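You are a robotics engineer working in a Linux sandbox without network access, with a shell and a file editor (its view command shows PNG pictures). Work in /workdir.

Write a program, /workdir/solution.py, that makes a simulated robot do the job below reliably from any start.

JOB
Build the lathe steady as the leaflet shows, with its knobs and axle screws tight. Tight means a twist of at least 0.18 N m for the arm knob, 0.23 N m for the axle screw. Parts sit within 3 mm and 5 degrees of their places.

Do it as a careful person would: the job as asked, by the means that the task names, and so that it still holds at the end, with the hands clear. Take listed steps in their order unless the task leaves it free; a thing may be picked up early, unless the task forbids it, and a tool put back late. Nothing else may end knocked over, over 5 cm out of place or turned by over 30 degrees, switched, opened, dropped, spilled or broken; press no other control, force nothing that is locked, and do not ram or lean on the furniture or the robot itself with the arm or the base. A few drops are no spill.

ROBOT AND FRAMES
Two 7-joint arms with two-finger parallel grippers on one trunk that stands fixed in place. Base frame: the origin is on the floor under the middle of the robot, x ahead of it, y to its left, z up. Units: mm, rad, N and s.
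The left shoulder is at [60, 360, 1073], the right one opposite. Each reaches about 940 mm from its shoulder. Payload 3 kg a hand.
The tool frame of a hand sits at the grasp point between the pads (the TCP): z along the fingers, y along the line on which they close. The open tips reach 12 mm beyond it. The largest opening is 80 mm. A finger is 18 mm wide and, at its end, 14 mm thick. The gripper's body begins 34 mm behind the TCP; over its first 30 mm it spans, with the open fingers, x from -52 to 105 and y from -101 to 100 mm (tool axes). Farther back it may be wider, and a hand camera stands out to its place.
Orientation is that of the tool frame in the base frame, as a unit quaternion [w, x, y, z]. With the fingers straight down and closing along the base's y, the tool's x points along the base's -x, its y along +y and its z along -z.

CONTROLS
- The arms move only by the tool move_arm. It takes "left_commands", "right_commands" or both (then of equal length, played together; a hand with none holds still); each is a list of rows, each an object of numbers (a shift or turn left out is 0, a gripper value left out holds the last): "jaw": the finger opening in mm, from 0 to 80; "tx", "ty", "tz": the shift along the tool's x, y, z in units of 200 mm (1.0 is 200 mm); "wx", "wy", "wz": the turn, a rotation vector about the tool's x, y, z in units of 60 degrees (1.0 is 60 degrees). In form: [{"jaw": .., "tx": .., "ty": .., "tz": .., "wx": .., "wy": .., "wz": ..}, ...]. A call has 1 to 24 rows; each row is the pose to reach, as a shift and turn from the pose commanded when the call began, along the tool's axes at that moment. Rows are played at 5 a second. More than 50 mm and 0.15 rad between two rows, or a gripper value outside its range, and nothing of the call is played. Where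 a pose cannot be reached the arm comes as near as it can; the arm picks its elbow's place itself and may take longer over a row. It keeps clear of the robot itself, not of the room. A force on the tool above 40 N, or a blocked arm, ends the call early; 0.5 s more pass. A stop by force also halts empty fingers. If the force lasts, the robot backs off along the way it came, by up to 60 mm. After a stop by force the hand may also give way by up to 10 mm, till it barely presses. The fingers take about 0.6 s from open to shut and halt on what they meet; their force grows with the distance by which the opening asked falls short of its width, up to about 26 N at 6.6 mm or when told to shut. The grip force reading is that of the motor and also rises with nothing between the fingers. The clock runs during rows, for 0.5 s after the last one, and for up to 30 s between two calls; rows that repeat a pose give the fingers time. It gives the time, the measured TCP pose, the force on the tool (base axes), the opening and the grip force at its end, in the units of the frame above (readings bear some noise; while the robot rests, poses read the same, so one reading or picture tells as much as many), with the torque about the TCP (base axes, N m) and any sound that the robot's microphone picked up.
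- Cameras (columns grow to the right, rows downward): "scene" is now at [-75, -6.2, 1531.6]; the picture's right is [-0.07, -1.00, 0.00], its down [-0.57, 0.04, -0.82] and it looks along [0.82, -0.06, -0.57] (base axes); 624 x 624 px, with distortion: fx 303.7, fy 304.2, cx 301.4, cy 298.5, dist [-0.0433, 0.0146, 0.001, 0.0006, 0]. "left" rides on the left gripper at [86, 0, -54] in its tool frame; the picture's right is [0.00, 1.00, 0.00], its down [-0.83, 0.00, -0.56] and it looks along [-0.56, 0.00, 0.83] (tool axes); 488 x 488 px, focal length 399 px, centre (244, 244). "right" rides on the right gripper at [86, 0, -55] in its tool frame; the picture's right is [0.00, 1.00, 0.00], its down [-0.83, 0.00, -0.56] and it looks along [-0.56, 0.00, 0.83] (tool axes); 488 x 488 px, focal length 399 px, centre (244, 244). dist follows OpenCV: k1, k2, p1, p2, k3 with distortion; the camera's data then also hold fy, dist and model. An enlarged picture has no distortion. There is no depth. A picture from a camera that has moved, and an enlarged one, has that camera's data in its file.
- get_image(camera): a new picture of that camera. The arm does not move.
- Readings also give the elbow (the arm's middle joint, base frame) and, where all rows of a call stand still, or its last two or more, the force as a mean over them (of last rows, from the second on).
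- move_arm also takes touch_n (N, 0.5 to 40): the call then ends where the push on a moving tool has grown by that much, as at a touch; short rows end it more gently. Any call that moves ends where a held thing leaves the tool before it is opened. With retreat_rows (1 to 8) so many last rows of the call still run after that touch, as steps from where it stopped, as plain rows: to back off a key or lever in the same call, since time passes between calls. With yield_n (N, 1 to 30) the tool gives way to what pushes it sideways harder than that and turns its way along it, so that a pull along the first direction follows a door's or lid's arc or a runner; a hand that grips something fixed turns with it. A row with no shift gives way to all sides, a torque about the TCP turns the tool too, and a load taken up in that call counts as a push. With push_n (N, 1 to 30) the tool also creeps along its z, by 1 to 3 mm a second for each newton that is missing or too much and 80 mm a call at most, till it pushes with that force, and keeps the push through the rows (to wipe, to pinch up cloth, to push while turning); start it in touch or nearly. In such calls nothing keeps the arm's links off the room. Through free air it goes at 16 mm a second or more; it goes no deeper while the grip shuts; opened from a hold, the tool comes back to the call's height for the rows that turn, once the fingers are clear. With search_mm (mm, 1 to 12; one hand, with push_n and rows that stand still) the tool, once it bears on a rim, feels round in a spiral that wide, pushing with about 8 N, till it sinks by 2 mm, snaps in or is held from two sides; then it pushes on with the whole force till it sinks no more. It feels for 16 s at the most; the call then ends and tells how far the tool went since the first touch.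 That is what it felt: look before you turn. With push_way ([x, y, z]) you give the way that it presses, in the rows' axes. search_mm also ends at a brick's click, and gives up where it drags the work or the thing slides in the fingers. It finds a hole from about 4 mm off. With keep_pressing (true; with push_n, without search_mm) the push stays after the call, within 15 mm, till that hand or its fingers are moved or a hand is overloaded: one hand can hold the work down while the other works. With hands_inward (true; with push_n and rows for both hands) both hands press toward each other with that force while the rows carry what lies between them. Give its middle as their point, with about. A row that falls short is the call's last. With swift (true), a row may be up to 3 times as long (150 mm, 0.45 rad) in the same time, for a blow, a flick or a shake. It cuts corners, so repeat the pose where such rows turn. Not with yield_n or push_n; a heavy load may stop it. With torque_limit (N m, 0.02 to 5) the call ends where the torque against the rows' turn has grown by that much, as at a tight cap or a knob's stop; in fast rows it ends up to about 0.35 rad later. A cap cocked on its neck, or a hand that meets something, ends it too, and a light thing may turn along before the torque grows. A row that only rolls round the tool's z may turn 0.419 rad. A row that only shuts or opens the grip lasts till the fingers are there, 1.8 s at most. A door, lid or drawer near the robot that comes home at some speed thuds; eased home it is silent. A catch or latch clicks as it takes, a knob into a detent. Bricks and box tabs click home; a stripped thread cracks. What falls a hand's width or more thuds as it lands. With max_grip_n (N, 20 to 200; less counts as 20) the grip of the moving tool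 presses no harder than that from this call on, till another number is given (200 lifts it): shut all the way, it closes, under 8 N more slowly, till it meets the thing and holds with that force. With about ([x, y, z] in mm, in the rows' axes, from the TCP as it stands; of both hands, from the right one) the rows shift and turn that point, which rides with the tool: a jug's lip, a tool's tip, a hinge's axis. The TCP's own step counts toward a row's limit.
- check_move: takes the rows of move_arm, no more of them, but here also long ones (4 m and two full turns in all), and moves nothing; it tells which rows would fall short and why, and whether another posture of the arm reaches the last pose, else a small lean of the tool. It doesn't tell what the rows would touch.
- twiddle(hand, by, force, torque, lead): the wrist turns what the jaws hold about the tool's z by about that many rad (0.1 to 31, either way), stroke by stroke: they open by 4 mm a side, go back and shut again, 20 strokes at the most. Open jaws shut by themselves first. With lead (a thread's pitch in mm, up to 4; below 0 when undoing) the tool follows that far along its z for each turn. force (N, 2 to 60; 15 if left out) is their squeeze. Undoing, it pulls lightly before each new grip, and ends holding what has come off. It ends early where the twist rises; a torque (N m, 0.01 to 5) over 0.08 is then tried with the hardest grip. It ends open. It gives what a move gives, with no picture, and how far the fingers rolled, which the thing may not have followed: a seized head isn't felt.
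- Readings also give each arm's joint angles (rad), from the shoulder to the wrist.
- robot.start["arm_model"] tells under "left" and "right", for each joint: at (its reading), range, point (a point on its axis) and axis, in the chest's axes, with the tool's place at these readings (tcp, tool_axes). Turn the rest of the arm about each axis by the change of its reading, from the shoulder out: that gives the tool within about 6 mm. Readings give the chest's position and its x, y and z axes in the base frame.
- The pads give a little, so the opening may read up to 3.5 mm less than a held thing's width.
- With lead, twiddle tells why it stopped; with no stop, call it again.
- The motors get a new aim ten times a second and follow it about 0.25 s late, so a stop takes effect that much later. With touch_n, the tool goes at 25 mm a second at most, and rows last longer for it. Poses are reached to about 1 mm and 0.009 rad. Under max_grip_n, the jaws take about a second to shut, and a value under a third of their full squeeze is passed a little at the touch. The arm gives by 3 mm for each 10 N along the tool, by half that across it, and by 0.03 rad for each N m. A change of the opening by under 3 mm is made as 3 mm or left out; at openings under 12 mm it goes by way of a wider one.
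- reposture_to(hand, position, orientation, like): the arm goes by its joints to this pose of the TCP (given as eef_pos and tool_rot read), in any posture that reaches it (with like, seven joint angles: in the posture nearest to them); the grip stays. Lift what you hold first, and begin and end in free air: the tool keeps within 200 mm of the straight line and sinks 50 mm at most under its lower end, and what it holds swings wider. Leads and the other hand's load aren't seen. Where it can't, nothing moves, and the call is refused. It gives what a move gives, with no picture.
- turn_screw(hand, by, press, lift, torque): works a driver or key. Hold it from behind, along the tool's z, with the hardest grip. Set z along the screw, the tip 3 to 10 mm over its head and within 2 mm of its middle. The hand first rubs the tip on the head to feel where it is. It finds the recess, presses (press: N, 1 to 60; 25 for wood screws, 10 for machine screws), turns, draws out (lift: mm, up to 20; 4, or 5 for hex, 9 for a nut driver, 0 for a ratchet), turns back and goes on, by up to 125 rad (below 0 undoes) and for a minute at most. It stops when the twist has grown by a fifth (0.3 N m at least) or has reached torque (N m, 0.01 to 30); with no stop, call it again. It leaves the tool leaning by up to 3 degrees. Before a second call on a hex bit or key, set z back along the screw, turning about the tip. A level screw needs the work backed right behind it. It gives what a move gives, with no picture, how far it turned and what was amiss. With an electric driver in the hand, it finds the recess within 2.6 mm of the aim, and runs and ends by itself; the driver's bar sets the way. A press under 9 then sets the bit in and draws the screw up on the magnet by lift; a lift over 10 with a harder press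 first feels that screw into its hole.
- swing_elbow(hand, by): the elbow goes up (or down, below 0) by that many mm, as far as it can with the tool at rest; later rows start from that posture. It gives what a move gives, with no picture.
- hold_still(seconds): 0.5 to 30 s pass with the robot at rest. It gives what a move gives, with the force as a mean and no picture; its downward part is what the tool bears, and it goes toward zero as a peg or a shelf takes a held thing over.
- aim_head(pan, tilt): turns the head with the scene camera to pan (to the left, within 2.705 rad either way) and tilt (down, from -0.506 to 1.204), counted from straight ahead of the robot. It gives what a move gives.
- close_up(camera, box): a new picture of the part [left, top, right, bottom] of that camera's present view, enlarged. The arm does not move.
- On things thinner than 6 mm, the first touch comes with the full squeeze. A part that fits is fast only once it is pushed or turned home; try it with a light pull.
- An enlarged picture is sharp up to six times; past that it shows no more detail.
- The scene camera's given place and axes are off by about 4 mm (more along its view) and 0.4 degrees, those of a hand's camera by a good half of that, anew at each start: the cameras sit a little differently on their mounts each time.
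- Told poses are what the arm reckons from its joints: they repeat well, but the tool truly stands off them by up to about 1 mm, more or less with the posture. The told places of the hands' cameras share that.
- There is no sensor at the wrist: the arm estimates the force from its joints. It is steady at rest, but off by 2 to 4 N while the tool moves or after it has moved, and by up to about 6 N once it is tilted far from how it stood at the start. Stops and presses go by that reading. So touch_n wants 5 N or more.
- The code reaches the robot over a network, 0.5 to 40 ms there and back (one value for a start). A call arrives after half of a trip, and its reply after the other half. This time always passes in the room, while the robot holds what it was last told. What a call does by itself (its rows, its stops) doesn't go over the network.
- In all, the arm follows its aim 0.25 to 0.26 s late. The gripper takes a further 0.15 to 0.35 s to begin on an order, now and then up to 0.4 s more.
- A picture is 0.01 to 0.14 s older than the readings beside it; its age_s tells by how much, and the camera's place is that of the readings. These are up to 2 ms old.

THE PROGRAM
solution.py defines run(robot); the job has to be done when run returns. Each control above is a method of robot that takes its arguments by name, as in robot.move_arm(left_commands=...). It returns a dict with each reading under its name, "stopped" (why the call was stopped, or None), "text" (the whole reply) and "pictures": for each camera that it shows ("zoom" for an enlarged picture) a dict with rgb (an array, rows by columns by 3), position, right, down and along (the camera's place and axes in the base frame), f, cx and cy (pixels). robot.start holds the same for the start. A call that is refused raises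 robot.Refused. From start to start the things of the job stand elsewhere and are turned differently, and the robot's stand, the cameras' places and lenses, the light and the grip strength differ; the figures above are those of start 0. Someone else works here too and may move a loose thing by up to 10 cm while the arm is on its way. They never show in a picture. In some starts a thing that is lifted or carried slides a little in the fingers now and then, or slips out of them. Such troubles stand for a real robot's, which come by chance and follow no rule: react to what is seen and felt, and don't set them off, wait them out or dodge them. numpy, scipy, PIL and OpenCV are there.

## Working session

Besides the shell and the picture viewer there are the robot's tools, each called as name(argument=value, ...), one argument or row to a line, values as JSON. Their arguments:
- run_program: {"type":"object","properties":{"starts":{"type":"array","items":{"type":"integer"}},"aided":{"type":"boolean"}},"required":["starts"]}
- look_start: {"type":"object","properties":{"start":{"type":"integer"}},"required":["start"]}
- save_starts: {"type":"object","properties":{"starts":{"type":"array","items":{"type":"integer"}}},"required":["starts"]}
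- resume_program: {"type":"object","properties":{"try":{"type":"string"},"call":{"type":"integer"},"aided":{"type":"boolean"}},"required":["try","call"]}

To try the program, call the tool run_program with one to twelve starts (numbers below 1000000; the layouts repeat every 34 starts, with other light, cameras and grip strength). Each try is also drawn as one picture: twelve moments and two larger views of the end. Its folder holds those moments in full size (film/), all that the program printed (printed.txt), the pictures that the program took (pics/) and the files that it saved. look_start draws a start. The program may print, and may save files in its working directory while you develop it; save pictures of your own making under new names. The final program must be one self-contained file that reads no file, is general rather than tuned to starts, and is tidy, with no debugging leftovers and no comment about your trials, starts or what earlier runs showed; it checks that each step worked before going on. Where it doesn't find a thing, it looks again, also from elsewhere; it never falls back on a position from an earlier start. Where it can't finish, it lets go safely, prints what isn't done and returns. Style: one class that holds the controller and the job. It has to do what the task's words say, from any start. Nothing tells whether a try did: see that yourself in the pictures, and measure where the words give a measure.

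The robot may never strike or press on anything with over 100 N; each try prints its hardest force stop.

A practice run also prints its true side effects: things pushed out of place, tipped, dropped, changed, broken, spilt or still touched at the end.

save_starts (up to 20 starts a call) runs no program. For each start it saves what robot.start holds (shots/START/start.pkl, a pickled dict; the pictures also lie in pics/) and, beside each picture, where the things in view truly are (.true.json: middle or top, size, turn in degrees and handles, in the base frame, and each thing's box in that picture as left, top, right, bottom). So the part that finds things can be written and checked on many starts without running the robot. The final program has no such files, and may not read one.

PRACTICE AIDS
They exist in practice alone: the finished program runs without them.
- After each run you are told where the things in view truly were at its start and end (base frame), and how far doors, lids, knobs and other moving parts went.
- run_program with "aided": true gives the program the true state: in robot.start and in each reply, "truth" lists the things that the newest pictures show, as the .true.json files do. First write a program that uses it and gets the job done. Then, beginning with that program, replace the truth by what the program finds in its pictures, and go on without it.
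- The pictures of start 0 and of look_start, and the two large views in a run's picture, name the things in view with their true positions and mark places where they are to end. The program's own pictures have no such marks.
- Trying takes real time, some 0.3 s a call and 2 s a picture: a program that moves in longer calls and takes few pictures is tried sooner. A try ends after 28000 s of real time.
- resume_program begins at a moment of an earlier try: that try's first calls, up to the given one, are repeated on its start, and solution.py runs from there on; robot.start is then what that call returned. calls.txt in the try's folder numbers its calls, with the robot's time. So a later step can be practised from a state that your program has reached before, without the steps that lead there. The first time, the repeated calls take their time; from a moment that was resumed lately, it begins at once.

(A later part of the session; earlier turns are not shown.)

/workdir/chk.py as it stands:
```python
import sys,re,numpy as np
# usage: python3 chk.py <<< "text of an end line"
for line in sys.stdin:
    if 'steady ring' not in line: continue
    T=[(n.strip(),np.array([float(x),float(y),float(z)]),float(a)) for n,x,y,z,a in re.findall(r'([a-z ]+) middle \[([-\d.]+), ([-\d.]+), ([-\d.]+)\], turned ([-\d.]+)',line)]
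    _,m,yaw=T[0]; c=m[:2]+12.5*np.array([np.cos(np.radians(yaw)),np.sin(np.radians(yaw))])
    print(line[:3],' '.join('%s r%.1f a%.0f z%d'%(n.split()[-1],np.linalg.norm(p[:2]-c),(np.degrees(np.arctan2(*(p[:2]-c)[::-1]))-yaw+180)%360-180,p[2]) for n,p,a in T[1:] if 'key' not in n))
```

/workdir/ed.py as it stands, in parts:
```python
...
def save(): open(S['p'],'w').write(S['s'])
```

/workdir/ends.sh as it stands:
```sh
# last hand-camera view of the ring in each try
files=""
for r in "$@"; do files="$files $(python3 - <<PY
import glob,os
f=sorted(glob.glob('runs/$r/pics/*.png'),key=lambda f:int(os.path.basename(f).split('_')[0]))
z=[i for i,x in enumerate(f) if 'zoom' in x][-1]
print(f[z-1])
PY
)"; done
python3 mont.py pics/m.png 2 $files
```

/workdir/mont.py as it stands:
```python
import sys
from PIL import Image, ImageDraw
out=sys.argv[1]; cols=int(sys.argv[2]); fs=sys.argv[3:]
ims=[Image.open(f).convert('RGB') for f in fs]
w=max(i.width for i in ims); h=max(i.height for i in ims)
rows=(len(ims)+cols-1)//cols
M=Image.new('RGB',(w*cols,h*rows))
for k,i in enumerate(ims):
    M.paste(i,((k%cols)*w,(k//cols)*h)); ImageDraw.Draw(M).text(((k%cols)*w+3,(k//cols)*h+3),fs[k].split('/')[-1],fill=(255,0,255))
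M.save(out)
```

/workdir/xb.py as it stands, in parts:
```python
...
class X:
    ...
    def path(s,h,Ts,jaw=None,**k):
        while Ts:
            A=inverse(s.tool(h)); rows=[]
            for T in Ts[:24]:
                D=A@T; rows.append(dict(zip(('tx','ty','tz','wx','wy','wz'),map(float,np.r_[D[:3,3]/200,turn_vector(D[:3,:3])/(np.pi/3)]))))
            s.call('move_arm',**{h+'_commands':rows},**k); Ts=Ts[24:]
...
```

View /workdir/pics/m.png

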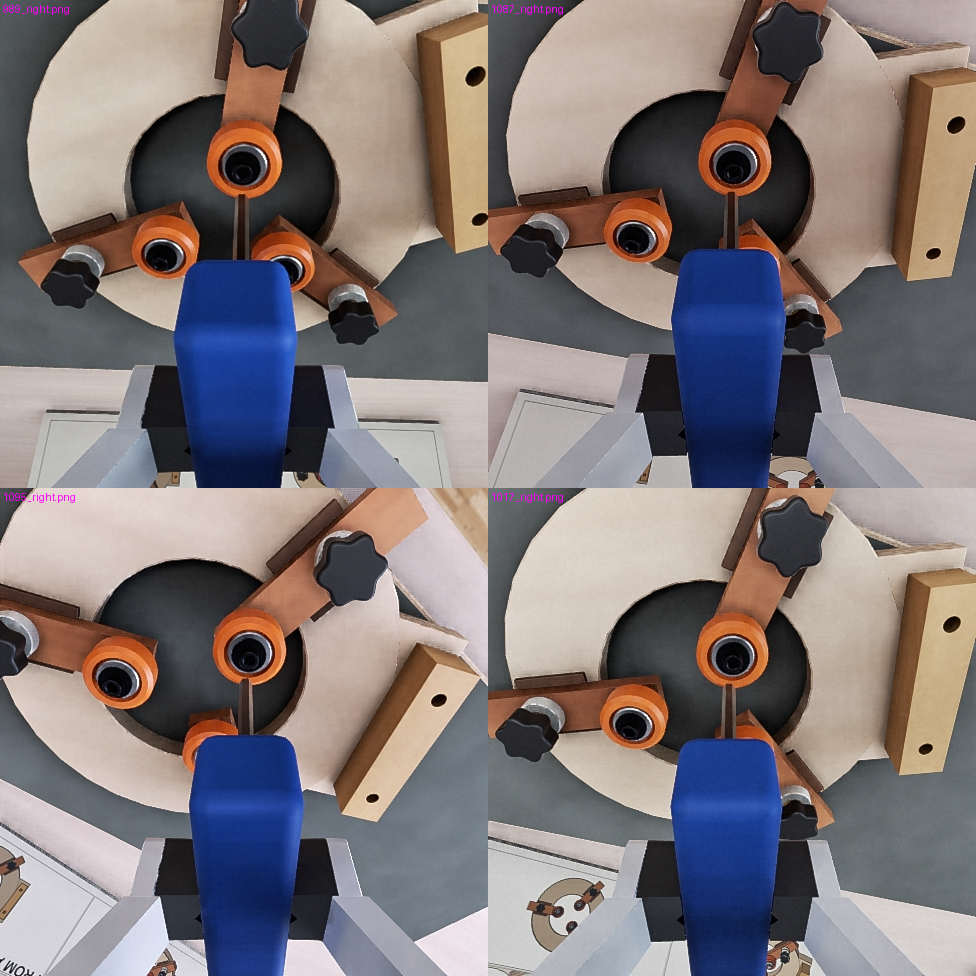

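run_program(
  starts=[28,29,30,31],
)

```text
start 28: the program ran to its end; ended at 1911 s after 983 calls; force stops 0; side effects: none; picture: runs/038_start28/film.png
truly, at the start (base frame, mm): steady ring middle [755.0, -50.0, 772.0], turned -90.0 degrees; steady foot middle [815.0, 275.0, 764.0], turned -90.0 degrees; slotted arm middle [635.0, 275.0, 755.0], turned -90.0 degrees; clamp washer middle [631.0, 148.0, 753.0], turned 101.0 degrees; brass axle middle [643.0, -485.0, 755.0], turned -23.0 degrees; steady wheel middle [604.0, -269.0, 758.0], turned -58.0 degrees; slotted arm middle [695.0, 275.0, 755.0], turned -90.0 degrees; clamp washer middle [595.0, 383.0, 744.0], turned -24.0 degrees; brass axle middle [760.0, -378.0, 758.0], turned -4.0 degrees; steady wheel middle [710.0, -294.0, 758.0], turned -3.0 degrees; slotted arm middle [748.0, 227.0, 755.0], turned -79.0 degrees; clamp washer middle [735.0, 133.0, 753.0], turned -119.0 degrees; brass axle middle [634.0, -434.0, 764.0], turned 106.0 degrees; steady wheel middle [789.0, -446.0, 758.0], turned 91.0 degrees; arm knob middle [885.0, 285.0, 760.0], turned -44.0 degrees; axle screw middle [811.0, -396.0, 755.0], turned -93.0 degrees
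truly, at the end (base frame, mm): steady ring middle [709.0, -46.0, 772.0], turned -67.0 degrees; steady foot middle [662.0, 66.0, 782.0], turned 23.0 degrees; slotted arm middle [766.0, 11.0, 773.0], turned 53.0 degrees; clamp washer middle [755.0, -152.0, 783.0], turned -178.0 degrees; steady wheel middle [674.0, -52.0, 793.0], turned -48.0 degrees; slotted arm middle [748.0, -137.0, 773.0], turned -68.0 degrees; clamp washer middle [611.0, -44.0, 783.0], turned -66.0 degrees; steady wheel middle [739.0, -24.0, 793.0], turned -22.0 degrees; slotted arm middle [629.0, -47.0, 773.0], turned 173.0 degrees; steady wheel middle [731.0, -95.0, 793.0], turned 53.0 degrees; arm knob middle [611.0, -44.0, 799.0], turned 26.0 degrees; arm knob middle [777.0, 26.0, 799.0], turned 87.0 degrees; arm knob middle [755.0, -153.0, 799.0], turned 140.0 degrees; tee handle hex key middle [863.0, -342.0, 810.0], turned -90.0 degrees; buffing cloth middle [778.0, -609.0, 759.0], its own corners [[666.0, -633.0, 741.0], [773.0, -630.0, 741.0], [901.0, -531.0, 741.0], [759.0, -664.0, 762.0]], 20% lying open
Setback: the hand was stopped on its way down to the axle
The lathe steady is built.

start 29: the program ran to its end; ended at 1807 s after 922 calls; force stops 0; side effects: none; picture: runs/038_start29/film.png
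truly, at the start (base frame, mm): steady ring middle [755.0, -50.0, 772.0], turned -90.0 degrees; steady foot middle [858.0, 311.0, 764.0], turned -26.0 degrees; slotted arm middle [629.0, 324.0, 755.0], turned 101.0 degrees; clamp washer middle [594.0, 164.0, 750.0], turned -134.0 degrees; brass axle middle [640.0, -475.0, 755.0], turned -85.0 degrees; steady wheel middle [817.0, -337.0, 758.0], turned -116.0 degrees; slotted arm middle [706.0, 308.0, 755.0], turned 89.0 degrees; clamp washer middle [701.0, 145.0, 753.0], turned -79.0 degrees; brass axle middle [716.0, -503.0, 755.0], turned 69.0 degrees; steady wheel middle [664.0, -308.0, 758.0], turned -56.0 degrees; slotted arm middle [755.0, 275.0, 755.0], turned -90.0 degrees; clamp washer middle [828.0, 129.0, 753.0], turned -34.0 degrees; brass axle middle [568.0, -414.0, 747.0], turned -100.0 degrees; steady wheel middle [775.0, -272.0, 758.0], turned -90.0 degrees; arm knob middle [775.0, 384.0, 751.0], turned 12.0 degrees; axle screw middle [601.0, -479.0, 746.0], turned -13.0 degrees
truly, at the end (base frame, mm): steady ring middle [699.0, -28.0, 772.0], turned -69.0 degrees; steady foot middle [654.0, 85.0, 782.0], turned -158.0 degrees; slotted arm middle [735.0, -120.0, 773.0], turned -69.0 degrees; clamp washer middle [742.0, -136.0, 783.0], turned 95.0 degrees; steady wheel middle [662.0, -34.0, 793.0], turned 74.0 degrees; slotted arm middle [617.0, -27.0, 773.0], turned 171.0 degrees; clamp washer middle [768.0, 42.0, 783.0], turned 149.0 degrees; brass axle middle [719.0, -78.0, 788.0], turned 110.0 degrees; steady wheel middle [730.0, -6.0, 793.0], turned -92.0 degrees; slotted arm middle [758.0, 29.0, 773.0], turned 51.0 degrees; clamp washer middle [600.0, -24.0, 783.0], turned -92.0 degrees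; brass axle middle [662.0, -34.0, 788.0], turned 147.0 degrees; steady wheel middle [719.0, -78.0, 793.0], turned -52.0 degrees; arm knob middle [768.0, 42.0, 799.0], turned 25.0 degrees; arm knob middle [600.0, -24.0, 799.0], turned -34.0 degrees; axle screw middle [730.0, -6.0, 789.0], turned -57.0 degrees
The lathe steady is built.

start 30: the program ran to its end; ended at 1902 s after 930 calls; force stops 0; side effects: none; picture: runs/038_start30/film.png
truly, at the start (base frame, mm): steady ring middle [755.0, -101.0, 772.0], turned -90.0 degrees; steady foot middle [830.0, 335.0, 755.0], turned 164.0 degrees; slotted arm middle [606.0, 318.0, 753.0], turned 93.0 degrees; clamp washer middle [800.0, 71.0, 753.0], turned -164.0 degrees; brass axle middle [681.0, -542.0, 755.0], turned -33.0 degrees; steady wheel middle [604.0, -340.0, 758.0], turned 24.0 degrees; slotted arm middle [695.0, 225.0, 755.0], turned -90.0 degrees; clamp washer middle [673.0, 72.0, 753.0], turned -141.0 degrees; brass axle middle [818.0, -376.0, 764.0], turned -157.0 degrees; steady wheel middle [679.0, -321.0, 758.0], turned 104.0 degrees; slotted arm middle [765.0, 212.0, 755.0], turned -84.0 degrees; clamp washer middle [772.0, 119.0, 753.0], turned 107.0 degrees; brass axle middle [752.0, -320.0, 764.0], turned -155.0 degrees; steady wheel middle [741.0, -554.0, 749.0], turned 56.0 degrees; arm knob middle [818.0, 183.0, 760.0], turned -95.0 degrees; axle screw middle [605.0, -457.0, 755.0], turned -155.0 degrees
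truly, at the end (base frame, mm): steady ring middle [724.0, -117.0, 772.0], turned -69.0 degrees; steady foot middle [680.0, -4.0, 782.0], turned -159.0 degrees; slotted arm middle [783.0, -61.0, 773.0], turned 51.0 degrees; clamp washer middle [794.0, -48.0, 783.0], turned 37.0 degrees; steady wheel middle [688.0, -122.0, 793.0], turned 58.0 degrees; slotted arm middle [760.0, -210.0, 773.0], turned -69.0 degrees; clamp washer middle [766.0, -226.0, 783.0], turned 179.0 degrees; steady wheel middle [754.0, -96.0, 793.0], turned 134.0 degrees; slotted arm middle [643.0, -115.0, 773.0], turned 172.0 degrees; clamp washer middle [626.0, -113.0, 783.0], turned 95.0 degrees; steady wheel middle [744.0, -167.0, 793.0], turned 85.0 degrees; arm knob middle [766.0, -226.0, 799.0], turned -39.0 degrees; arm knob middle [626.0, -113.0, 799.0], turned -100.0 degrees; arm knob middle [794.0, -48.0, 799.0], turned 16.0 degrees; axle screw middle [744.0, -168.0, 789.0], turned -86.0 degrees; tee handle hex key middle [864.0, -389.0, 810.0], turned -90.0 degrees
Setback: the wheel did not come away
The lathe steady is built.

start 31: the program ran to its end; ended at 2014 s after 1002 calls; force stops 0; side effects: none; picture: runs/038_start31/film.png
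truly, at the start (base frame, mm): steady ring middle [755.0, -50.0, 772.0], turned -90.0 degrees; steady foot middle [815.0, 275.0, 764.0], turned -90.0 degrees; slotted arm middle [635.0, 275.0, 755.0], turned -90.0 degrees; clamp washer middle [748.0, 124.0, 753.0], turned 178.0 degrees; brass axle middle [685.0, -313.0, 764.0], turned -44.0 degrees; steady wheel middle [594.0, -371.0, 756.0], turned 177.0 degrees; slotted arm middle [695.0, 275.0, 755.0], turned -90.0 degrees; clamp washer middle [642.0, 143.0, 753.0], turned 20.0 degrees; brass axle middle [777.0, -447.0, 764.0], turned 64.0 degrees; steady wheel middle [659.0, -459.0, 755.0], turned -106.0 degrees; slotted arm middle [749.0, 215.0, 755.0], turned -98.0 degrees; clamp washer middle [909.0, 184.0, 753.0], turned 118.0 degrees; brass axle middle [816.0, -444.0, 764.0], turned -69.0 degrees; steady wheel middle [775.0, -272.0, 758.0], turned -90.0 degrees; arm knob middle [791.0, 397.0, 751.0], turned 44.0 degrees; axle screw middle [753.0, -374.0, 755.0], turned -73.0 degrees
truly, at the end (base frame, mm): steady ring middle [714.0, -43.0, 772.0], turned -67.0 degrees; steady foot middle [667.0, 70.0, 782.0], turned 23.0 degrees; slotted arm middle [633.0, -43.0, 773.0], turned 173.0 degrees; clamp washer middle [782.0, 28.0, 783.0], turned 152.0 degrees; steady wheel middle [678.0, -48.0, 793.0], turned -116.0 degrees; slotted arm middle [771.0, 14.0, 773.0], turned 53.0 degrees; clamp washer middle [759.0, -150.0, 783.0], turned -36.0 degrees; steady wheel middle [744.0, -22.0, 793.0], turned 8.0 degrees; slotted arm middle [753.0, -134.0, 773.0], turned -67.0 degrees; clamp washer middle [616.0, -42.0, 783.0], turned -175.0 degrees; steady wheel middle [735.0, -92.0, 793.0], turned -37.0 degrees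; arm knob middle [782.0, 29.0, 799.0], turned -35.0 degrees; arm knob middle [759.0, -150.0, 799.0], turned -93.0 degrees; arm knob middle [616.0, -41.0, 799.0], turned 146.0 degrees; tee handle hex key middle [864.0, -341.0, 810.0], turned -90.0 degrees; buffing cloth middle [778.0, -609.0, 759.0], its own corners [[666.0, -633.0, 741.0], [773.0, -630.0, 741.0], [901.0, -531.0, 741.0], [759.0, -664.0, 762.0]], 20% lying open
Setback: the washer is not where it was
Setback: the left hand did not get where it was sent (stopped in row 11 (left hand): the held thing left the tool; the commanded pose is now the measured one)
Setback: the screw is not in the fingers
The lathe steady is built.
```

```bash
cd /workdir; python3 chk.py <<'EOF'
28: steady ring middle [709.0, -46.0, 772.0], turned -67.0 degrees; steady foot middle [662.0, 66.0, 782.0], turned 23.0 degrees; slotted arm middle [766.0, 11.0, 773.0], turned 53.0 degrees; clamp washer middle [755.0, -152.0, 783.0], turned -178.0 degrees; steady wheel middle [674.0, -52.0, 793.0], turned -48.0 degrees; slotted arm middle [748.0, -137.0, 773.0], turned -68.0 degrees; clamp washer middle [611.0, -44.0, 783.0], turned -66.0 degrees; steady wheel middle [739.0, -24.0, 793.0], turned -22.0 degrees; slotted arm middle [629.0, -47.0, 773.0], turned 173.0 degrees; steady wheel middle [731.0, -95.0, 793.0], turned 53.0 degrees; arm knob middle [611.0, -44.0, 799.0], turned 26.0 degrees; arm knob middle [777.0, 26.0, 799.0], turned 87.0 degrees; arm knob middle [755.0, -153.0, 799.0], turned 140.0 degrees
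29: steady ring middle [699.0, -28.0, 772.0], turned -69.0 degrees; steady foot middle [654.0, 85.0, 782.0], turned -158.0 degrees; slotted arm middle [735.0, -120.0, 773.0], turned -69.0 degrees; clamp washer middle [742.0, -136.0, 783.0], turned 95.0 degrees; steady wheel middle [662.0, -34.0, 793.0], turned 74.0 degrees; slotted arm middle [617.0, -27.0, 773.0], turned 171.0 degrees; clamp washer middle [768.0, 42.0, 783.0], turned 149.0 degrees; brass axle middle [719.0, -78.0, 788.0], turned 110.0 degrees; steady wheel middle [730.0, -6.0, 793.0], turned -92.0 degrees; slotted arm middle [758.0, 29.0, 773.0], turned 51.0 degrees; clamp washer middle [600.0, -24.0, 783.0], turned -92.0 degrees; brass axle middle [662.0, -34.0, 788.0], turned 147.0 degrees; steady wheel middle [719.0, -78.0, 793.0], turned -52.0 degrees; arm knob middle [768.0, 42.0, 799.0], turned 25.0 degrees; arm knob middle [600.0, -24.0, 799.0], turned -34.0 degrees; axle screw middle [730.0, -6.0, 789.0], turned -57.0 degrees
30: steady ring middle [724.0, -117.0, 772.0], turned -69.0 degrees; steady foot middle [680.0, -4.0, 782.0], turned -159.0 degrees; slotted arm middle [783.0, -61.0, 773.0], turned 51.0 degrees; clamp washer middle [794.0, -48.0, 783.0], turned 37.0 degrees; steady wheel middle [688.0, -122.0, 793.0], turned 58.0 degrees; slotted arm middle [760.0, -210.0, 773.0], turned -69.0 degrees; clamp washer middle [766.0, -226.0, 783.0], turned 179.0 degrees; steady wheel middle [754.0, -96.0, 793.0], turned 134.0 degrees; slotted arm middle [643.0, -115.0, 773.0], turned 172.0 degrees; clamp washer middle [626.0, -113.0, 783.0], turned 95.0 degrees; steady wheel middle [744.0, -167.0, 793.0], turned 85.0 degrees; arm knob middle [766.0, -226.0, 799.0], turned -39.0 degrees; arm knob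 middle [626.0, -113.0, 799.0], turned -100.0 degrees; arm knob middle [794.0, -48.0, 799.0], turned 16.0 degrees; axle screw middle [744.0, -168.0, 789.0], turned -86.0 degrees
31: steady ring middle [714.0, -43.0, 772.0], turned -67.0 degrees; steady foot middle [667.0, 70.0, 782.0], turned 23.0 degrees; slotted arm middle [633.0, -43.0, 773.0], turned 173.0 degrees; clamp washer middle [782.0, 28.0, 783.0], turned 152.0 degrees; steady wheel middle [678.0, -48.0, 793.0], turned -116.0 degrees; slotted arm middle [771.0, 14.0, 773.0], turned 53.0 degrees; clamp washer middle [759.0, -150.0, 783.0], turned -36.0 degrees; steady wheel middle [744.0, -22.0, 793.0], turned 8.0 degrees; slotted arm middle [753.0, -134.0, 773.0], turned -67.0 degrees; clamp washer middle [616.0, -42.0, 783.0], turned -175.0 degrees; steady wheel middle [735.0, -92.0, 793.0], turned -37.0 degrees; arm knob middle [782.0, 29.0, 799.0], turned -35.0 degrees; arm knob middle [759.0, -150.0, 799.0], turned -93.0 degrees; arm knob middle [616.0, -41.0, 799.0], turned 146.0 degrees
EOF
bash ends.sh 038_start28 038_start29 038_start30 038_start31; cp pics/m.png pics/m2.png; last=$(ls runs/038_start29/pics/*.png | sort -t/ -k4 -n | tail -1); python3 mont.py pics/m.png 2 $last runs/038_start29/film/11_*.png; tail -5 runs/038_start29/calls.txt
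```

```text
28: foot r134.0 a180 z782 arm r86.1 a120 z773 washer r103.1 a1 z783 wheel r40.3 a-121 z793 arm r86.5 a0 z773 washer r103.8 a-120 z783 wheel r41.9 a120 z793 arm r85.5 a-120 z773 wheel r41.2 a2 z793 knob r103.8 a-120 z799 knob r104.7 a120 z799 knob r104.0 a0 z799
29: foot r134.1 a-179 z782 arm r86.3 a0 z773 washer r103.7 a1 z783 wheel r41.9 a-119 z793 arm r87.4 a-119 z773 washer r104.1 a121 z783 axle r41.4 a1 z788 wheel r42.9 a121 z793 arm r87.7 a121 z773 washer r104.7 a-120 z783 axle r41.9 a-119 z788 wheel r41.4 a1 z793 knob r104.1 a121 z799 knob r104.7 a-120 z799 screw r42.9 a121 z789
30: foot r133.8 a-180 z782 arm r86.9 a120 z773 washer r103.9 a120 z783 wheel r41.0 a-120 z793 arm r87.2 a0 z773 washer r104.3 a0 z783 wheel r41.5 a121 z793 arm r86.6 a-120 z773 washer r103.7 a-120 z783 wheel r41.4 a1 z793 knob r104.3 a0 z799 knob r103.7 a-120 z799 knob r103.9 a120 z799 screw r42.3 a1 z789
31: foot r134.9 a180 z782 arm r86.7 a-121 z773 washer r103.9 a120 z783 wheel r41.4 a-122 z793 arm r86.1 a120 z773 washer r103.6 a-0 z783 wheel r41.1 a119 z793 arm r86.5 a0 z773 washer r103.6 a-120 z783 wheel r40.8 a0 z793 knob r104.7 a120 z799 knob r103.6 a-0 z799 knob r103.8 a-120 z799
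918 1800.1 s move_arm
919 1802.2 s move_arm
920 1802.2 s get_image
921 1803.9 s move_arm
922 1807.5 s move_arm
```

View /workdir/pics/m2.png

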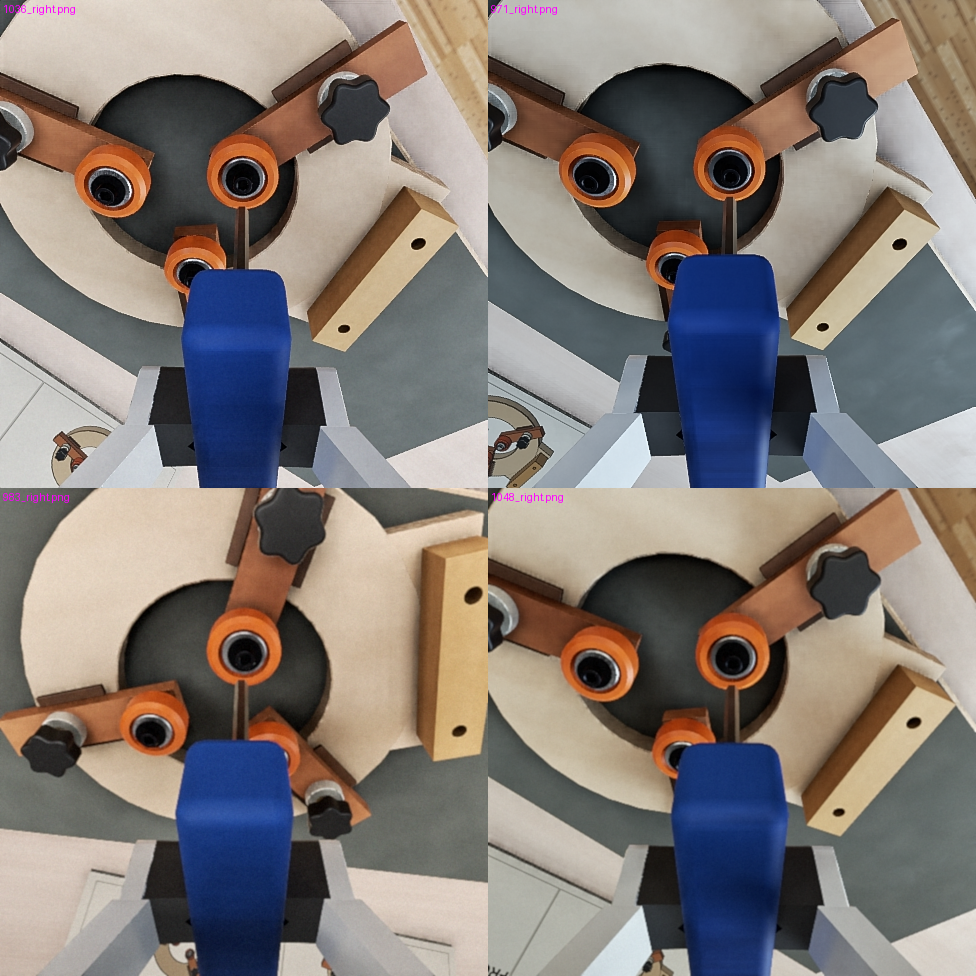

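View /workdir/pics/m.png

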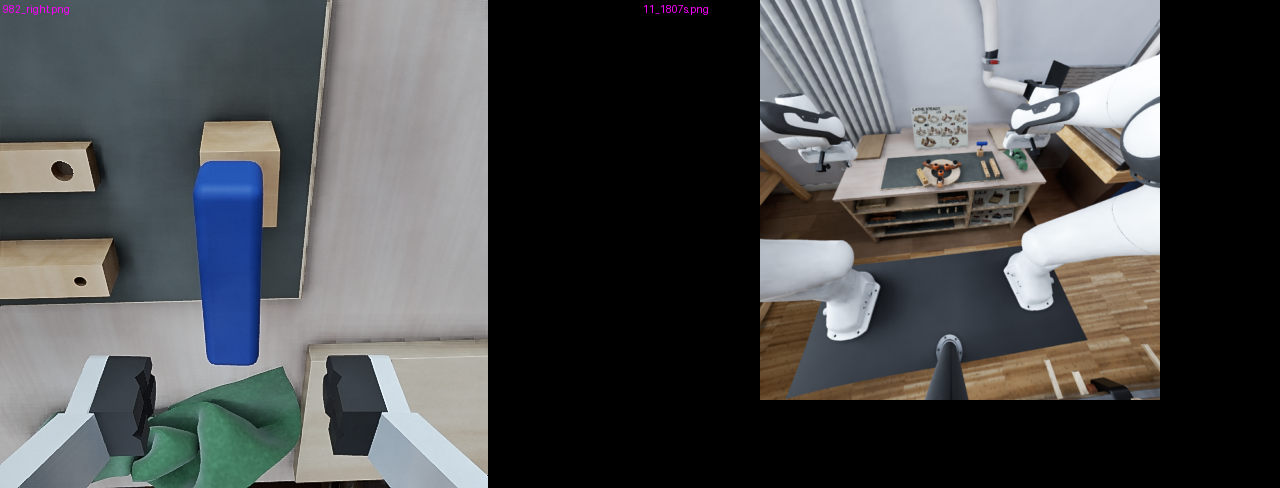

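```bash
cd /workdir; cat > setb.py <<'EOF'
# calls at which a review (4+ close_ups in a row) begins, with the pictures before it
import sys,glob,os
for run in sys.argv[1:]:
    L=[l.split() for l in open(f'runs/{run}/calls.txt')]
    calls=[(int(l[0]),float(l[1]),l[3]) for l in L]
    files=[f for f in sorted(glob.glob(f'runs/{run}/pics/*.png'),key=lambda f:int(os.path.basename(f).split('_')[0])) if not os.path.basename(f).startswith('000')]
    P=dict(zip([c for c,_,n in calls if n in('get_image','close_up')],files))
    last=-99; out=[]
    for i,(c,t,n) in enumerate(calls[:-3]):
        if all(calls[i+k][2]=='close_up' for k in range(4)):
            if c-last>14: out.append((c,t,[os.path.basename(P[k]) for k in sorted(P) if k<c][-2:],os.path.basename(P[c])))
            last=c
    print(run,open(f'runs/{run}/printed.txt').read().replace('\n',' | ')[:330])
    for o in out[1:]: print('   ',*o)
EOF
python3 setb.py 037_start2{4,5,6,7} 038_start{28,30,31}
```

```text
037_start24 Setback: the hand was stopped on its way down to the arm | The lathe steady is built. | 
    113 199.1 ['128_left.png', '130_left.png'] 137_zoom.png
037_start25 Setback: the arm is not where it was | Setback: the left hand did not get where it was sent (stopped in row 8 (left hand): the held thing left the tool; the commanded pose is now the measured one) | Setback: the right hand did not get where it was sent (stopped in row 8 (right hand): the held thing left the tool; the commanded p
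    152 281.1 ['165_zoom.png', '174_right.png'] 180_zoom.png
    365 655.5 ['396_left.png', '398_left.png'] 408_zoom.png
    748 1369.1 ['788_right.png', '793_right.png'] 805_zoom.png
    863 1584.2 ['907_right.png', '911_right.png'] 923_zoom.png
037_start26 Setback: the place for the arm is not free | Setback: the wheel did not come away | The lathe steady is built. | 
    153 272.1 ['167_zoom.png', '173_zoom.png'] 181_zoom.png
    247 425.0 ['269_right.png', '278_right.png'] 283_zoom.png
    316 532.3 ['342_right.png', '351_right.png'] 356_zoom.png
    712 1256.7 ['754_right.png', '756_right.png'] 767_zoom.png
037_start27 Setback: the washer is not in the fingers | Setback: the right hand did not get where it was sent (stopped in row 8 (right hand): the held thing left the tool; the commanded pose is now the measured one) | Setback: the right hand did not get where it was sent (stopped in row 8 (right hand): the held thing left the tool; the comm
    232 420.0 ['256_right.png', '259_left.png'] 268_zoom.png
    544 1053.5 ['580_right.png', '583_right.png'] 597_zoom.png
    647 1217.2 ['686_right.png', '689_right.png'] 703_zoom.png
038_start28 Setback: the hand was stopped on its way down to the axle | The lathe steady is built. | 
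    551 1045.4 ['590_zoom.png', '597_right.png'] 605_zoom.png
038_start30 Setback: the wheel did not come away | The lathe steady is built. | 
    585 1102.2 ['626_right.png', '628_right.png'] 639_zoom.png
038_start31 Setback: the washer is not where it was | Setback: the left hand did not get where it was sent (stopped in row 11 (left hand): the held thing left the tool; the commanded pose is now the measured one) | Setback: the screw is not in the fingers | The lathe steady is built. | 
    196 359.8 ['220_right.png', '224_left.png'] 228_zoom.png
    342 628.2 ['372_left.png', '374_left.png'] 384_zoom.png
    846 1590.5 ['893_right.png', '896_right.png'] 906_zoom.png
```

```bash
cd /workdir; f(){ echo runs/$1/pics/$2; }; python3 mont.py pics/m.png 4 $(f 037_start24 128_left.png) $(f 037_start24 130_left.png) $(f 037_start26 167_zoom.png) $(f 037_start26 173_zoom.png) $(f 037_start26 754_right.png) $(f 037_start26 756_right.png) $(f 038_start28 590_zoom.png) $(f 038_start28 597_right.png) $(f 038_start30 626_right.png) $(f 038_start30 628_right.png) $(f 037_start27 259_left.png) $(f 038_start31 896_right.png); python3 -c "
from PIL import Image
im=Image.open('/workdir/pics/m.png'); im.resize((1600,1600*im.size[1]//im.size[0])).save('/workdir/pics/m.png')"; sed -n 140,154p runs/037_start26/calls.txt
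```

```text
140 250.6 s close_up
141 252.4 s move_arm
142 253.9 s move_arm
143 255.4 s move_arm
144 257.5 s move_arm
145 259.3 s move_arm
146 259.3 s close_up
147 261.1 s move_arm
148 262.6 s move_arm
149 264.3 s move_arm
150 265.6 s move_arm
151 267.7 s move_arm
152 272.1 s move_arm
153 272.1 s close_up
154 272.1 s close_up
```

View /workdir/pics/m.png

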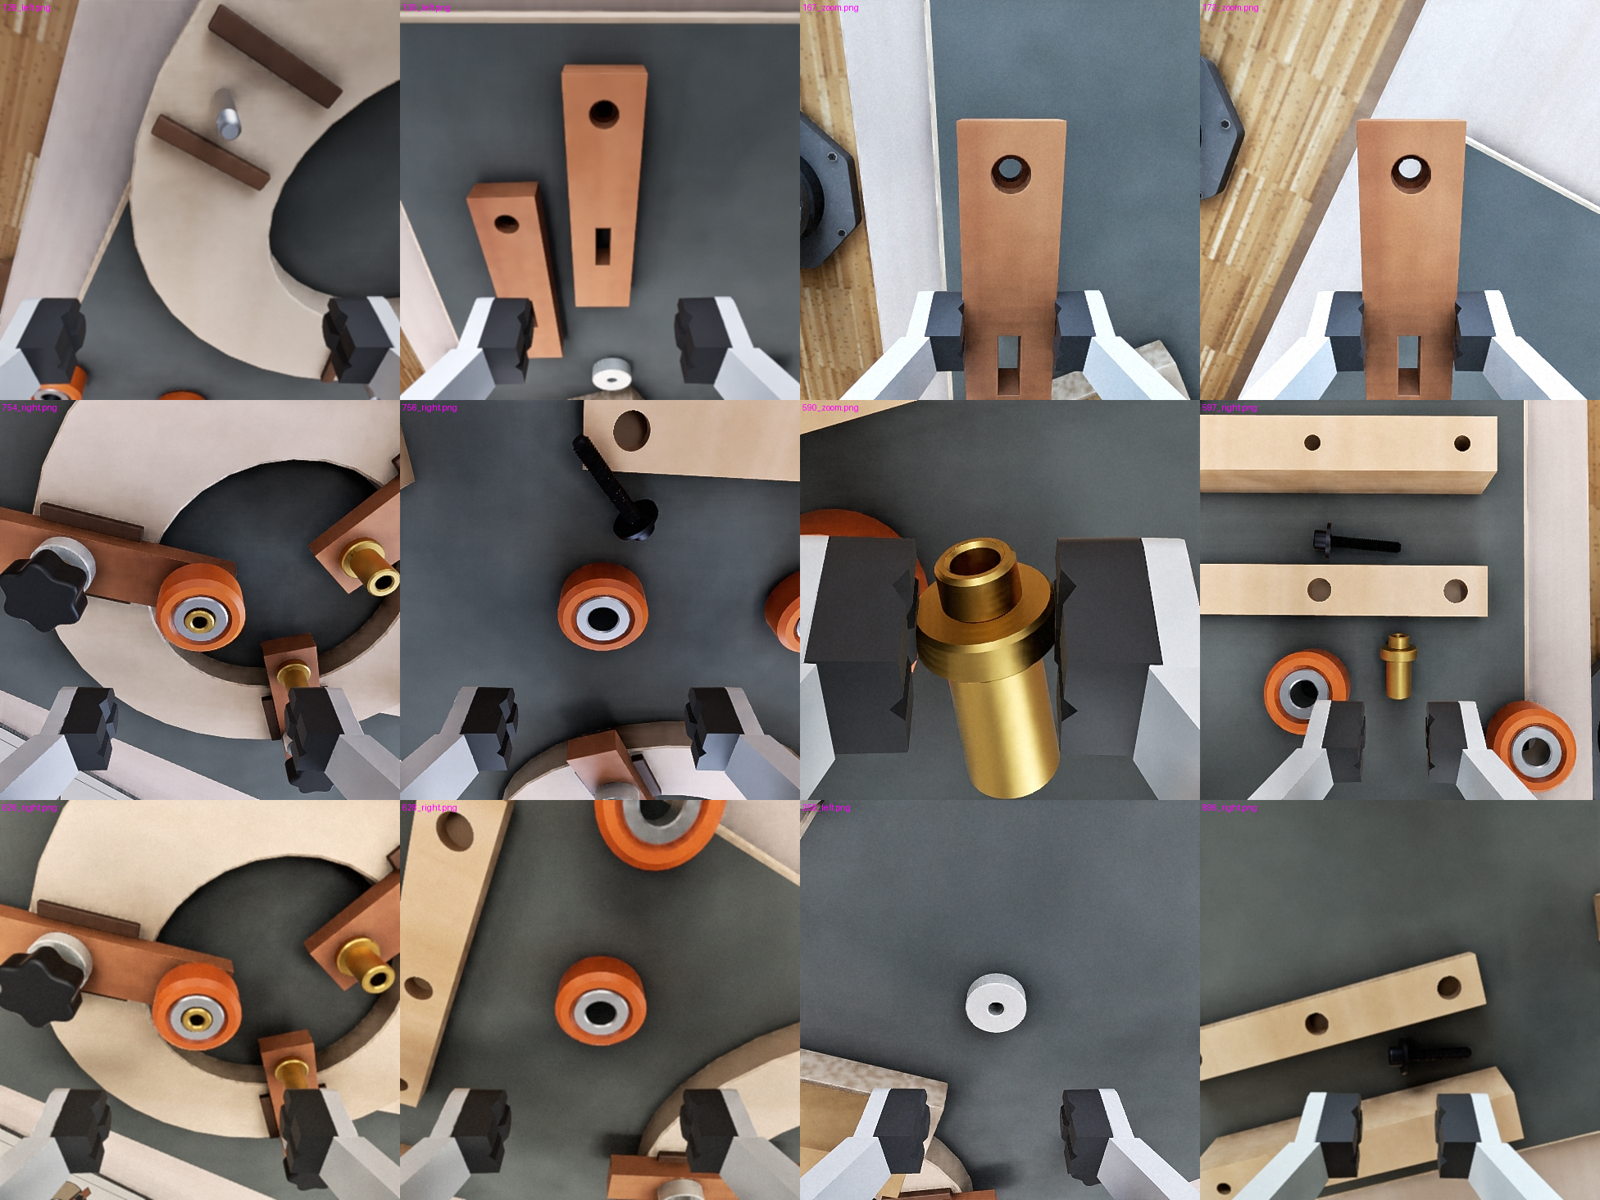

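run_program(
  starts=[32,33,4711,90210],
)

```text
start 32: the program ran to its end; ended at 1725 s after 908 calls; force stops 0; side effects: none; picture: runs/039_start32/film.png
truly, at the start (base frame, mm): steady ring middle [755.0, -50.0, 772.0], turned -90.0 degrees; steady foot middle [797.0, 262.0, 764.0], turned -172.0 degrees; slotted arm middle [635.0, 275.0, 755.0], turned -90.0 degrees; clamp washer middle [688.0, 147.0, 753.0], turned -102.0 degrees; brass axle middle [825.0, -278.0, 764.0], turned 118.0 degrees; steady wheel middle [635.0, -272.0, 758.0], turned -90.0 degrees; slotted arm middle [695.0, 275.0, 755.0], turned -90.0 degrees; clamp washer middle [905.0, 142.0, 753.0], turned 167.0 degrees; brass axle middle [767.0, -489.0, 755.0], turned -146.0 degrees; steady wheel middle [705.0, -272.0, 758.0], turned -90.0 degrees; slotted arm middle [742.0, 382.0, 752.0], turned 89.0 degrees; clamp washer middle [748.0, 122.0, 753.0], turned 31.0 degrees; brass axle middle [817.0, -364.0, 764.0], turned -116.0 degrees; steady wheel middle [862.0, -421.0, 758.0], turned 9.0 degrees; arm knob middle [890.0, 209.0, 760.0], turned 85.0 degrees; axle screw middle [740.0, -442.0, 755.0], turned -127.0 degrees
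truly, at the end (base frame, mm): steady ring middle [712.0, -43.0, 772.0], turned -66.0 degrees; steady foot middle [663.0, 68.0, 782.0], turned -156.0 degrees; slotted arm middle [753.0, -134.0, 773.0], turned -66.0 degrees; clamp washer middle [614.0, -44.0, 783.0], turned -113.0 degrees; steady wheel middle [741.0, -21.0, 793.0], turned -69.0 degrees; slotted arm middle [631.0, -46.0, 773.0], turned 174.0 degrees; clamp washer middle [760.0, -150.0, 783.0], turned 9.0 degrees; steady wheel middle [734.0, -93.0, 793.0], turned -78.0 degrees; slotted arm middle [768.0, 15.0, 773.0], turned 54.0 degrees; clamp washer middle [778.0, 29.0, 783.0], turned -67.0 degrees; steady wheel middle [675.0, -49.0, 793.0], turned 93.0 degrees; arm knob middle [759.0, -150.0, 799.0], turned 140.0 degrees; arm knob middle [779.0, 29.0, 799.0], turned -91.0 degrees; arm knob middle [614.0, -44.0, 799.0], turned -90.0 degrees; tee handle hex key middle [864.0, -341.0, 810.0], turned -90.0 degrees; buffing cloth middle [778.0, -609.0, 759.0], its own corners [[666.0, -633.0, 741.0], [773.0, -630.0, 741.0], [901.0, -531.0, 741.0], [759.0, -664.0, 762.0]], 20% lying open
Setback: the washer is not where it was
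The lathe steady is built.

start 33: the program ran to its end; ended at 1951 s after 964 calls; force stops 0; side effects: none; picture: runs/039_start33/film.png
truly, at the start (base frame, mm): steady ring middle [755.0, -50.0, 772.0], turned -90.0 degrees; steady foot middle [815.0, 275.0, 764.0], turned -90.0 degrees; slotted arm middle [639.0, 249.0, 755.0], turned 93.0 degrees; clamp washer middle [597.0, 110.0, 752.0], turned 48.0 degrees; brass axle middle [669.0, -304.0, 757.0], turned -7.0 degrees; steady wheel middle [866.0, -430.0, 758.0], turned -87.0 degrees; slotted arm middle [695.0, 275.0, 755.0], turned -90.0 degrees; clamp washer middle [593.0, 305.0, 750.0], turned -63.0 degrees; brass axle middle [783.0, -484.0, 755.0], turned 177.0 degrees; steady wheel middle [805.0, -401.0, 758.0], turned -10.0 degrees; slotted arm middle [755.0, 275.0, 755.0], turned -90.0 degrees; clamp washer middle [789.0, 121.0, 753.0], turned 127.0 degrees; brass axle middle [819.0, -268.0, 764.0], turned -136.0 degrees; steady wheel middle [612.0, -484.0, 749.0], turned 169.0 degrees; arm knob middle [877.0, 337.0, 760.0], turned 97.0 degrees; axle screw middle [596.0, -414.0, 751.0], turned 177.0 degrees
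truly, at the end (base frame, mm): steady ring middle [713.0, -42.0, 772.0], turned -70.0 degrees; steady foot middle [671.0, 72.0, 782.0], turned 20.0 degrees; slotted arm middle [748.0, -136.0, 773.0], turned -69.0 degrees; clamp washer middle [754.0, -151.0, 783.0], turned -108.0 degrees; steady wheel middle [677.0, -47.0, 793.0], turned 34.0 degrees; slotted arm middle [632.0, -39.0, 773.0], turned 170.0 degrees; clamp washer middle [615.0, -37.0, 783.0], turned -10.0 degrees; steady wheel middle [733.0, -94.0, 793.0], turned 43.0 degrees; slotted arm middle [772.0, 12.0, 773.0], turned 50.0 degrees; steady wheel middle [743.0, -22.0, 793.0], turned 169.0 degrees; arm knob middle [615.0, -37.0, 799.0], turned -93.0 degrees; axle screw middle [743.0, -23.0, 789.0], turned 103.0 degrees; arm knob middle [784.0, 26.0, 799.0], turned 143.0 degrees; axle screw middle [676.0, -47.0, 789.0], turned 100.0 degrees; arm knob middle [754.0, -152.0, 799.0], turned 26.0 degrees; axle screw middle [732.0, -93.0, 789.0], turned 121.0 degrees
Setback: the washer is not where it was
The lathe steady is built.

start 4711: the program ran to its end; ended at 1910 s after 988 calls; force stops 0; side effects: none; picture: runs/039_start4711/film.png
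truly, at the start (base frame, mm): steady ring middle [755.0, -50.0, 772.0], turned -90.0 degrees; steady foot middle [815.0, 275.0, 764.0], turned -90.0 degrees; slotted arm middle [762.0, 396.0, 746.0], turned 153.0 degrees; clamp washer middle [816.0, 118.0, 753.0], turned -108.0 degrees; brass axle middle [783.0, -319.0, 764.0], turned 48.0 degrees; steady wheel middle [816.0, -496.0, 749.0], turned -107.0 degrees; slotted arm middle [664.0, 347.0, 755.0], turned -87.0 degrees; clamp washer middle [884.0, 120.0, 753.0], turned -48.0 degrees; brass axle middle [857.0, -438.0, 764.0], turned 110.0 degrees; steady wheel middle [620.0, -478.0, 749.0], turned -126.0 degrees; slotted arm middle [641.0, 222.0, 755.0], turned 174.0 degrees; clamp washer middle [596.0, 286.0, 751.0], turned -117.0 degrees; brass axle middle [834.0, -270.0, 764.0], turned -77.0 degrees; steady wheel middle [775.0, -272.0, 758.0], turned -90.0 degrees; arm knob middle [745.0, 251.0, 760.0], turned 54.0 degrees; axle screw middle [718.0, -300.0, 755.0], turned 15.0 degrees
truly, at the end (base frame, mm): steady ring middle [714.0, -40.0, 772.0], turned -66.0 degrees; steady foot middle [664.0, 71.0, 782.0], turned 24.0 degrees; slotted arm middle [769.0, 19.0, 773.0], turned 54.0 degrees; clamp washer middle [779.0, 33.0, 783.0], turned -108.0 degrees; steady wheel middle [742.0, -17.0, 793.0], turned -78.0 degrees; slotted arm middle [754.0, -130.0, 773.0], turned -65.0 degrees; clamp washer middle [615.0, -41.0, 783.0], turned 63.0 degrees; steady wheel middle [678.0, -46.0, 793.0], turned -140.0 degrees; slotted arm middle [633.0, -43.0, 773.0], turned 175.0 degrees; clamp washer middle [761.0, -146.0, 783.0], turned 93.0 degrees; steady wheel middle [736.0, -89.0, 793.0], turned -66.0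 degrees; arm knob middle [780.0, 33.0, 799.0], turned -45.0 degrees; axle screw middle [736.0, -89.0, 789.0], turned -148.0 degrees; arm knob middle [615.0, -41.0, 799.0], turned -38.0 degrees; axle screw middle [743.0, -17.0, 789.0], turned 114.0 degrees; arm knob middle [761.0, -146.0, 799.0], turned -90.0 degrees
Setback: the foot is not where it was
Setback: the screw is not where it was
The lathe steady is built.

start 90210: the program ran to its end; ended at 2524 s after 1231 calls; force stops 0; side effects: none; picture: runs/039_start90210/film.png
truly, at the start (base frame, mm): steady ring middle [755.0, -50.0, 772.0], turned -90.0 degrees; steady foot middle [800.0, 391.0, 755.0], turned 7.0 degrees; slotted arm middle [643.0, 343.0, 755.0], turned 81.0 degrees; clamp washer middle [591.0, -52.0, 750.0], turned -108.0 degrees; brass axle middle [807.0, -419.0, 764.0], turned -2.0 degrees; steady wheel middle [681.0, -302.0, 758.0], turned 103.0 degrees; slotted arm middle [659.0, 232.0, 755.0], turned -163.0 degrees; clamp washer middle [668.0, 167.0, 753.0], turned 79.0 degrees; brass axle middle [596.0, -325.0, 753.0], turned 92.0 degrees; steady wheel middle [816.0, -359.0, 758.0], turned -166.0 degrees; slotted arm middle [755.0, 275.0, 755.0], turned -90.0 degrees; clamp washer middle [871.0, 139.0, 753.0], turned -143.0 degrees; brass axle middle [607.0, -418.0, 764.0], turned -49.0 degrees; steady wheel middle [775.0, -272.0, 758.0], turned -90.0 degrees; arm knob middle [841.0, 237.0, 760.0], turned 34.0 degrees; axle screw middle [683.0, -450.0, 751.0], turned -53.0 degrees
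truly, at the end (base frame, mm): steady ring middle [710.0, -49.0, 772.0], turned -69.0 degrees; steady foot middle [667.0, 64.0, 782.0], turned 21.0 degrees; slotted arm middle [629.0, -47.0, 773.0], turned 171.0 degrees; clamp washer middle [752.0, -157.0, 783.0], turned -176.0 degrees; steady wheel middle [740.0, -29.0, 793.0], turned 42.0 degrees; slotted arm middle [769.0, 7.0, 773.0], turned 51.0 degrees; steady wheel middle [674.0, -55.0, 793.0], turned -10.0 degrees; slotted arm middle [746.0, -142.0, 773.0], turned -69.0 degrees; steady wheel middle [729.0, -99.0, 793.0], turned -24.0 degrees; arm knob middle [612.0, -44.0, 799.0], turned -31.0 degrees; arm knob middle [780.0, 20.0, 799.0], turned -159.0 degrees; arm knob middle [751.0, -158.0, 799.0], turned 74.0 degrees; tee handle hex key middle [863.0, -340.0, 810.0], turned -90.0 degrees; buffing cloth middle [778.0, -609.0, 759.0], its own corners [[666.0, -633.0, 741.0], [773.0, -630.0, 741.0], [901.0, -531.0, 741.0], [759.0, -664.0, 762.0]], 20% lying open
Setback: the arm is not where it was
Setback: the ring is not where it was
Setback: the screw is not in the fingers
Setback: the key would not go into its block
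Setback: the key would not go into its block
The lathe steady is built.
```

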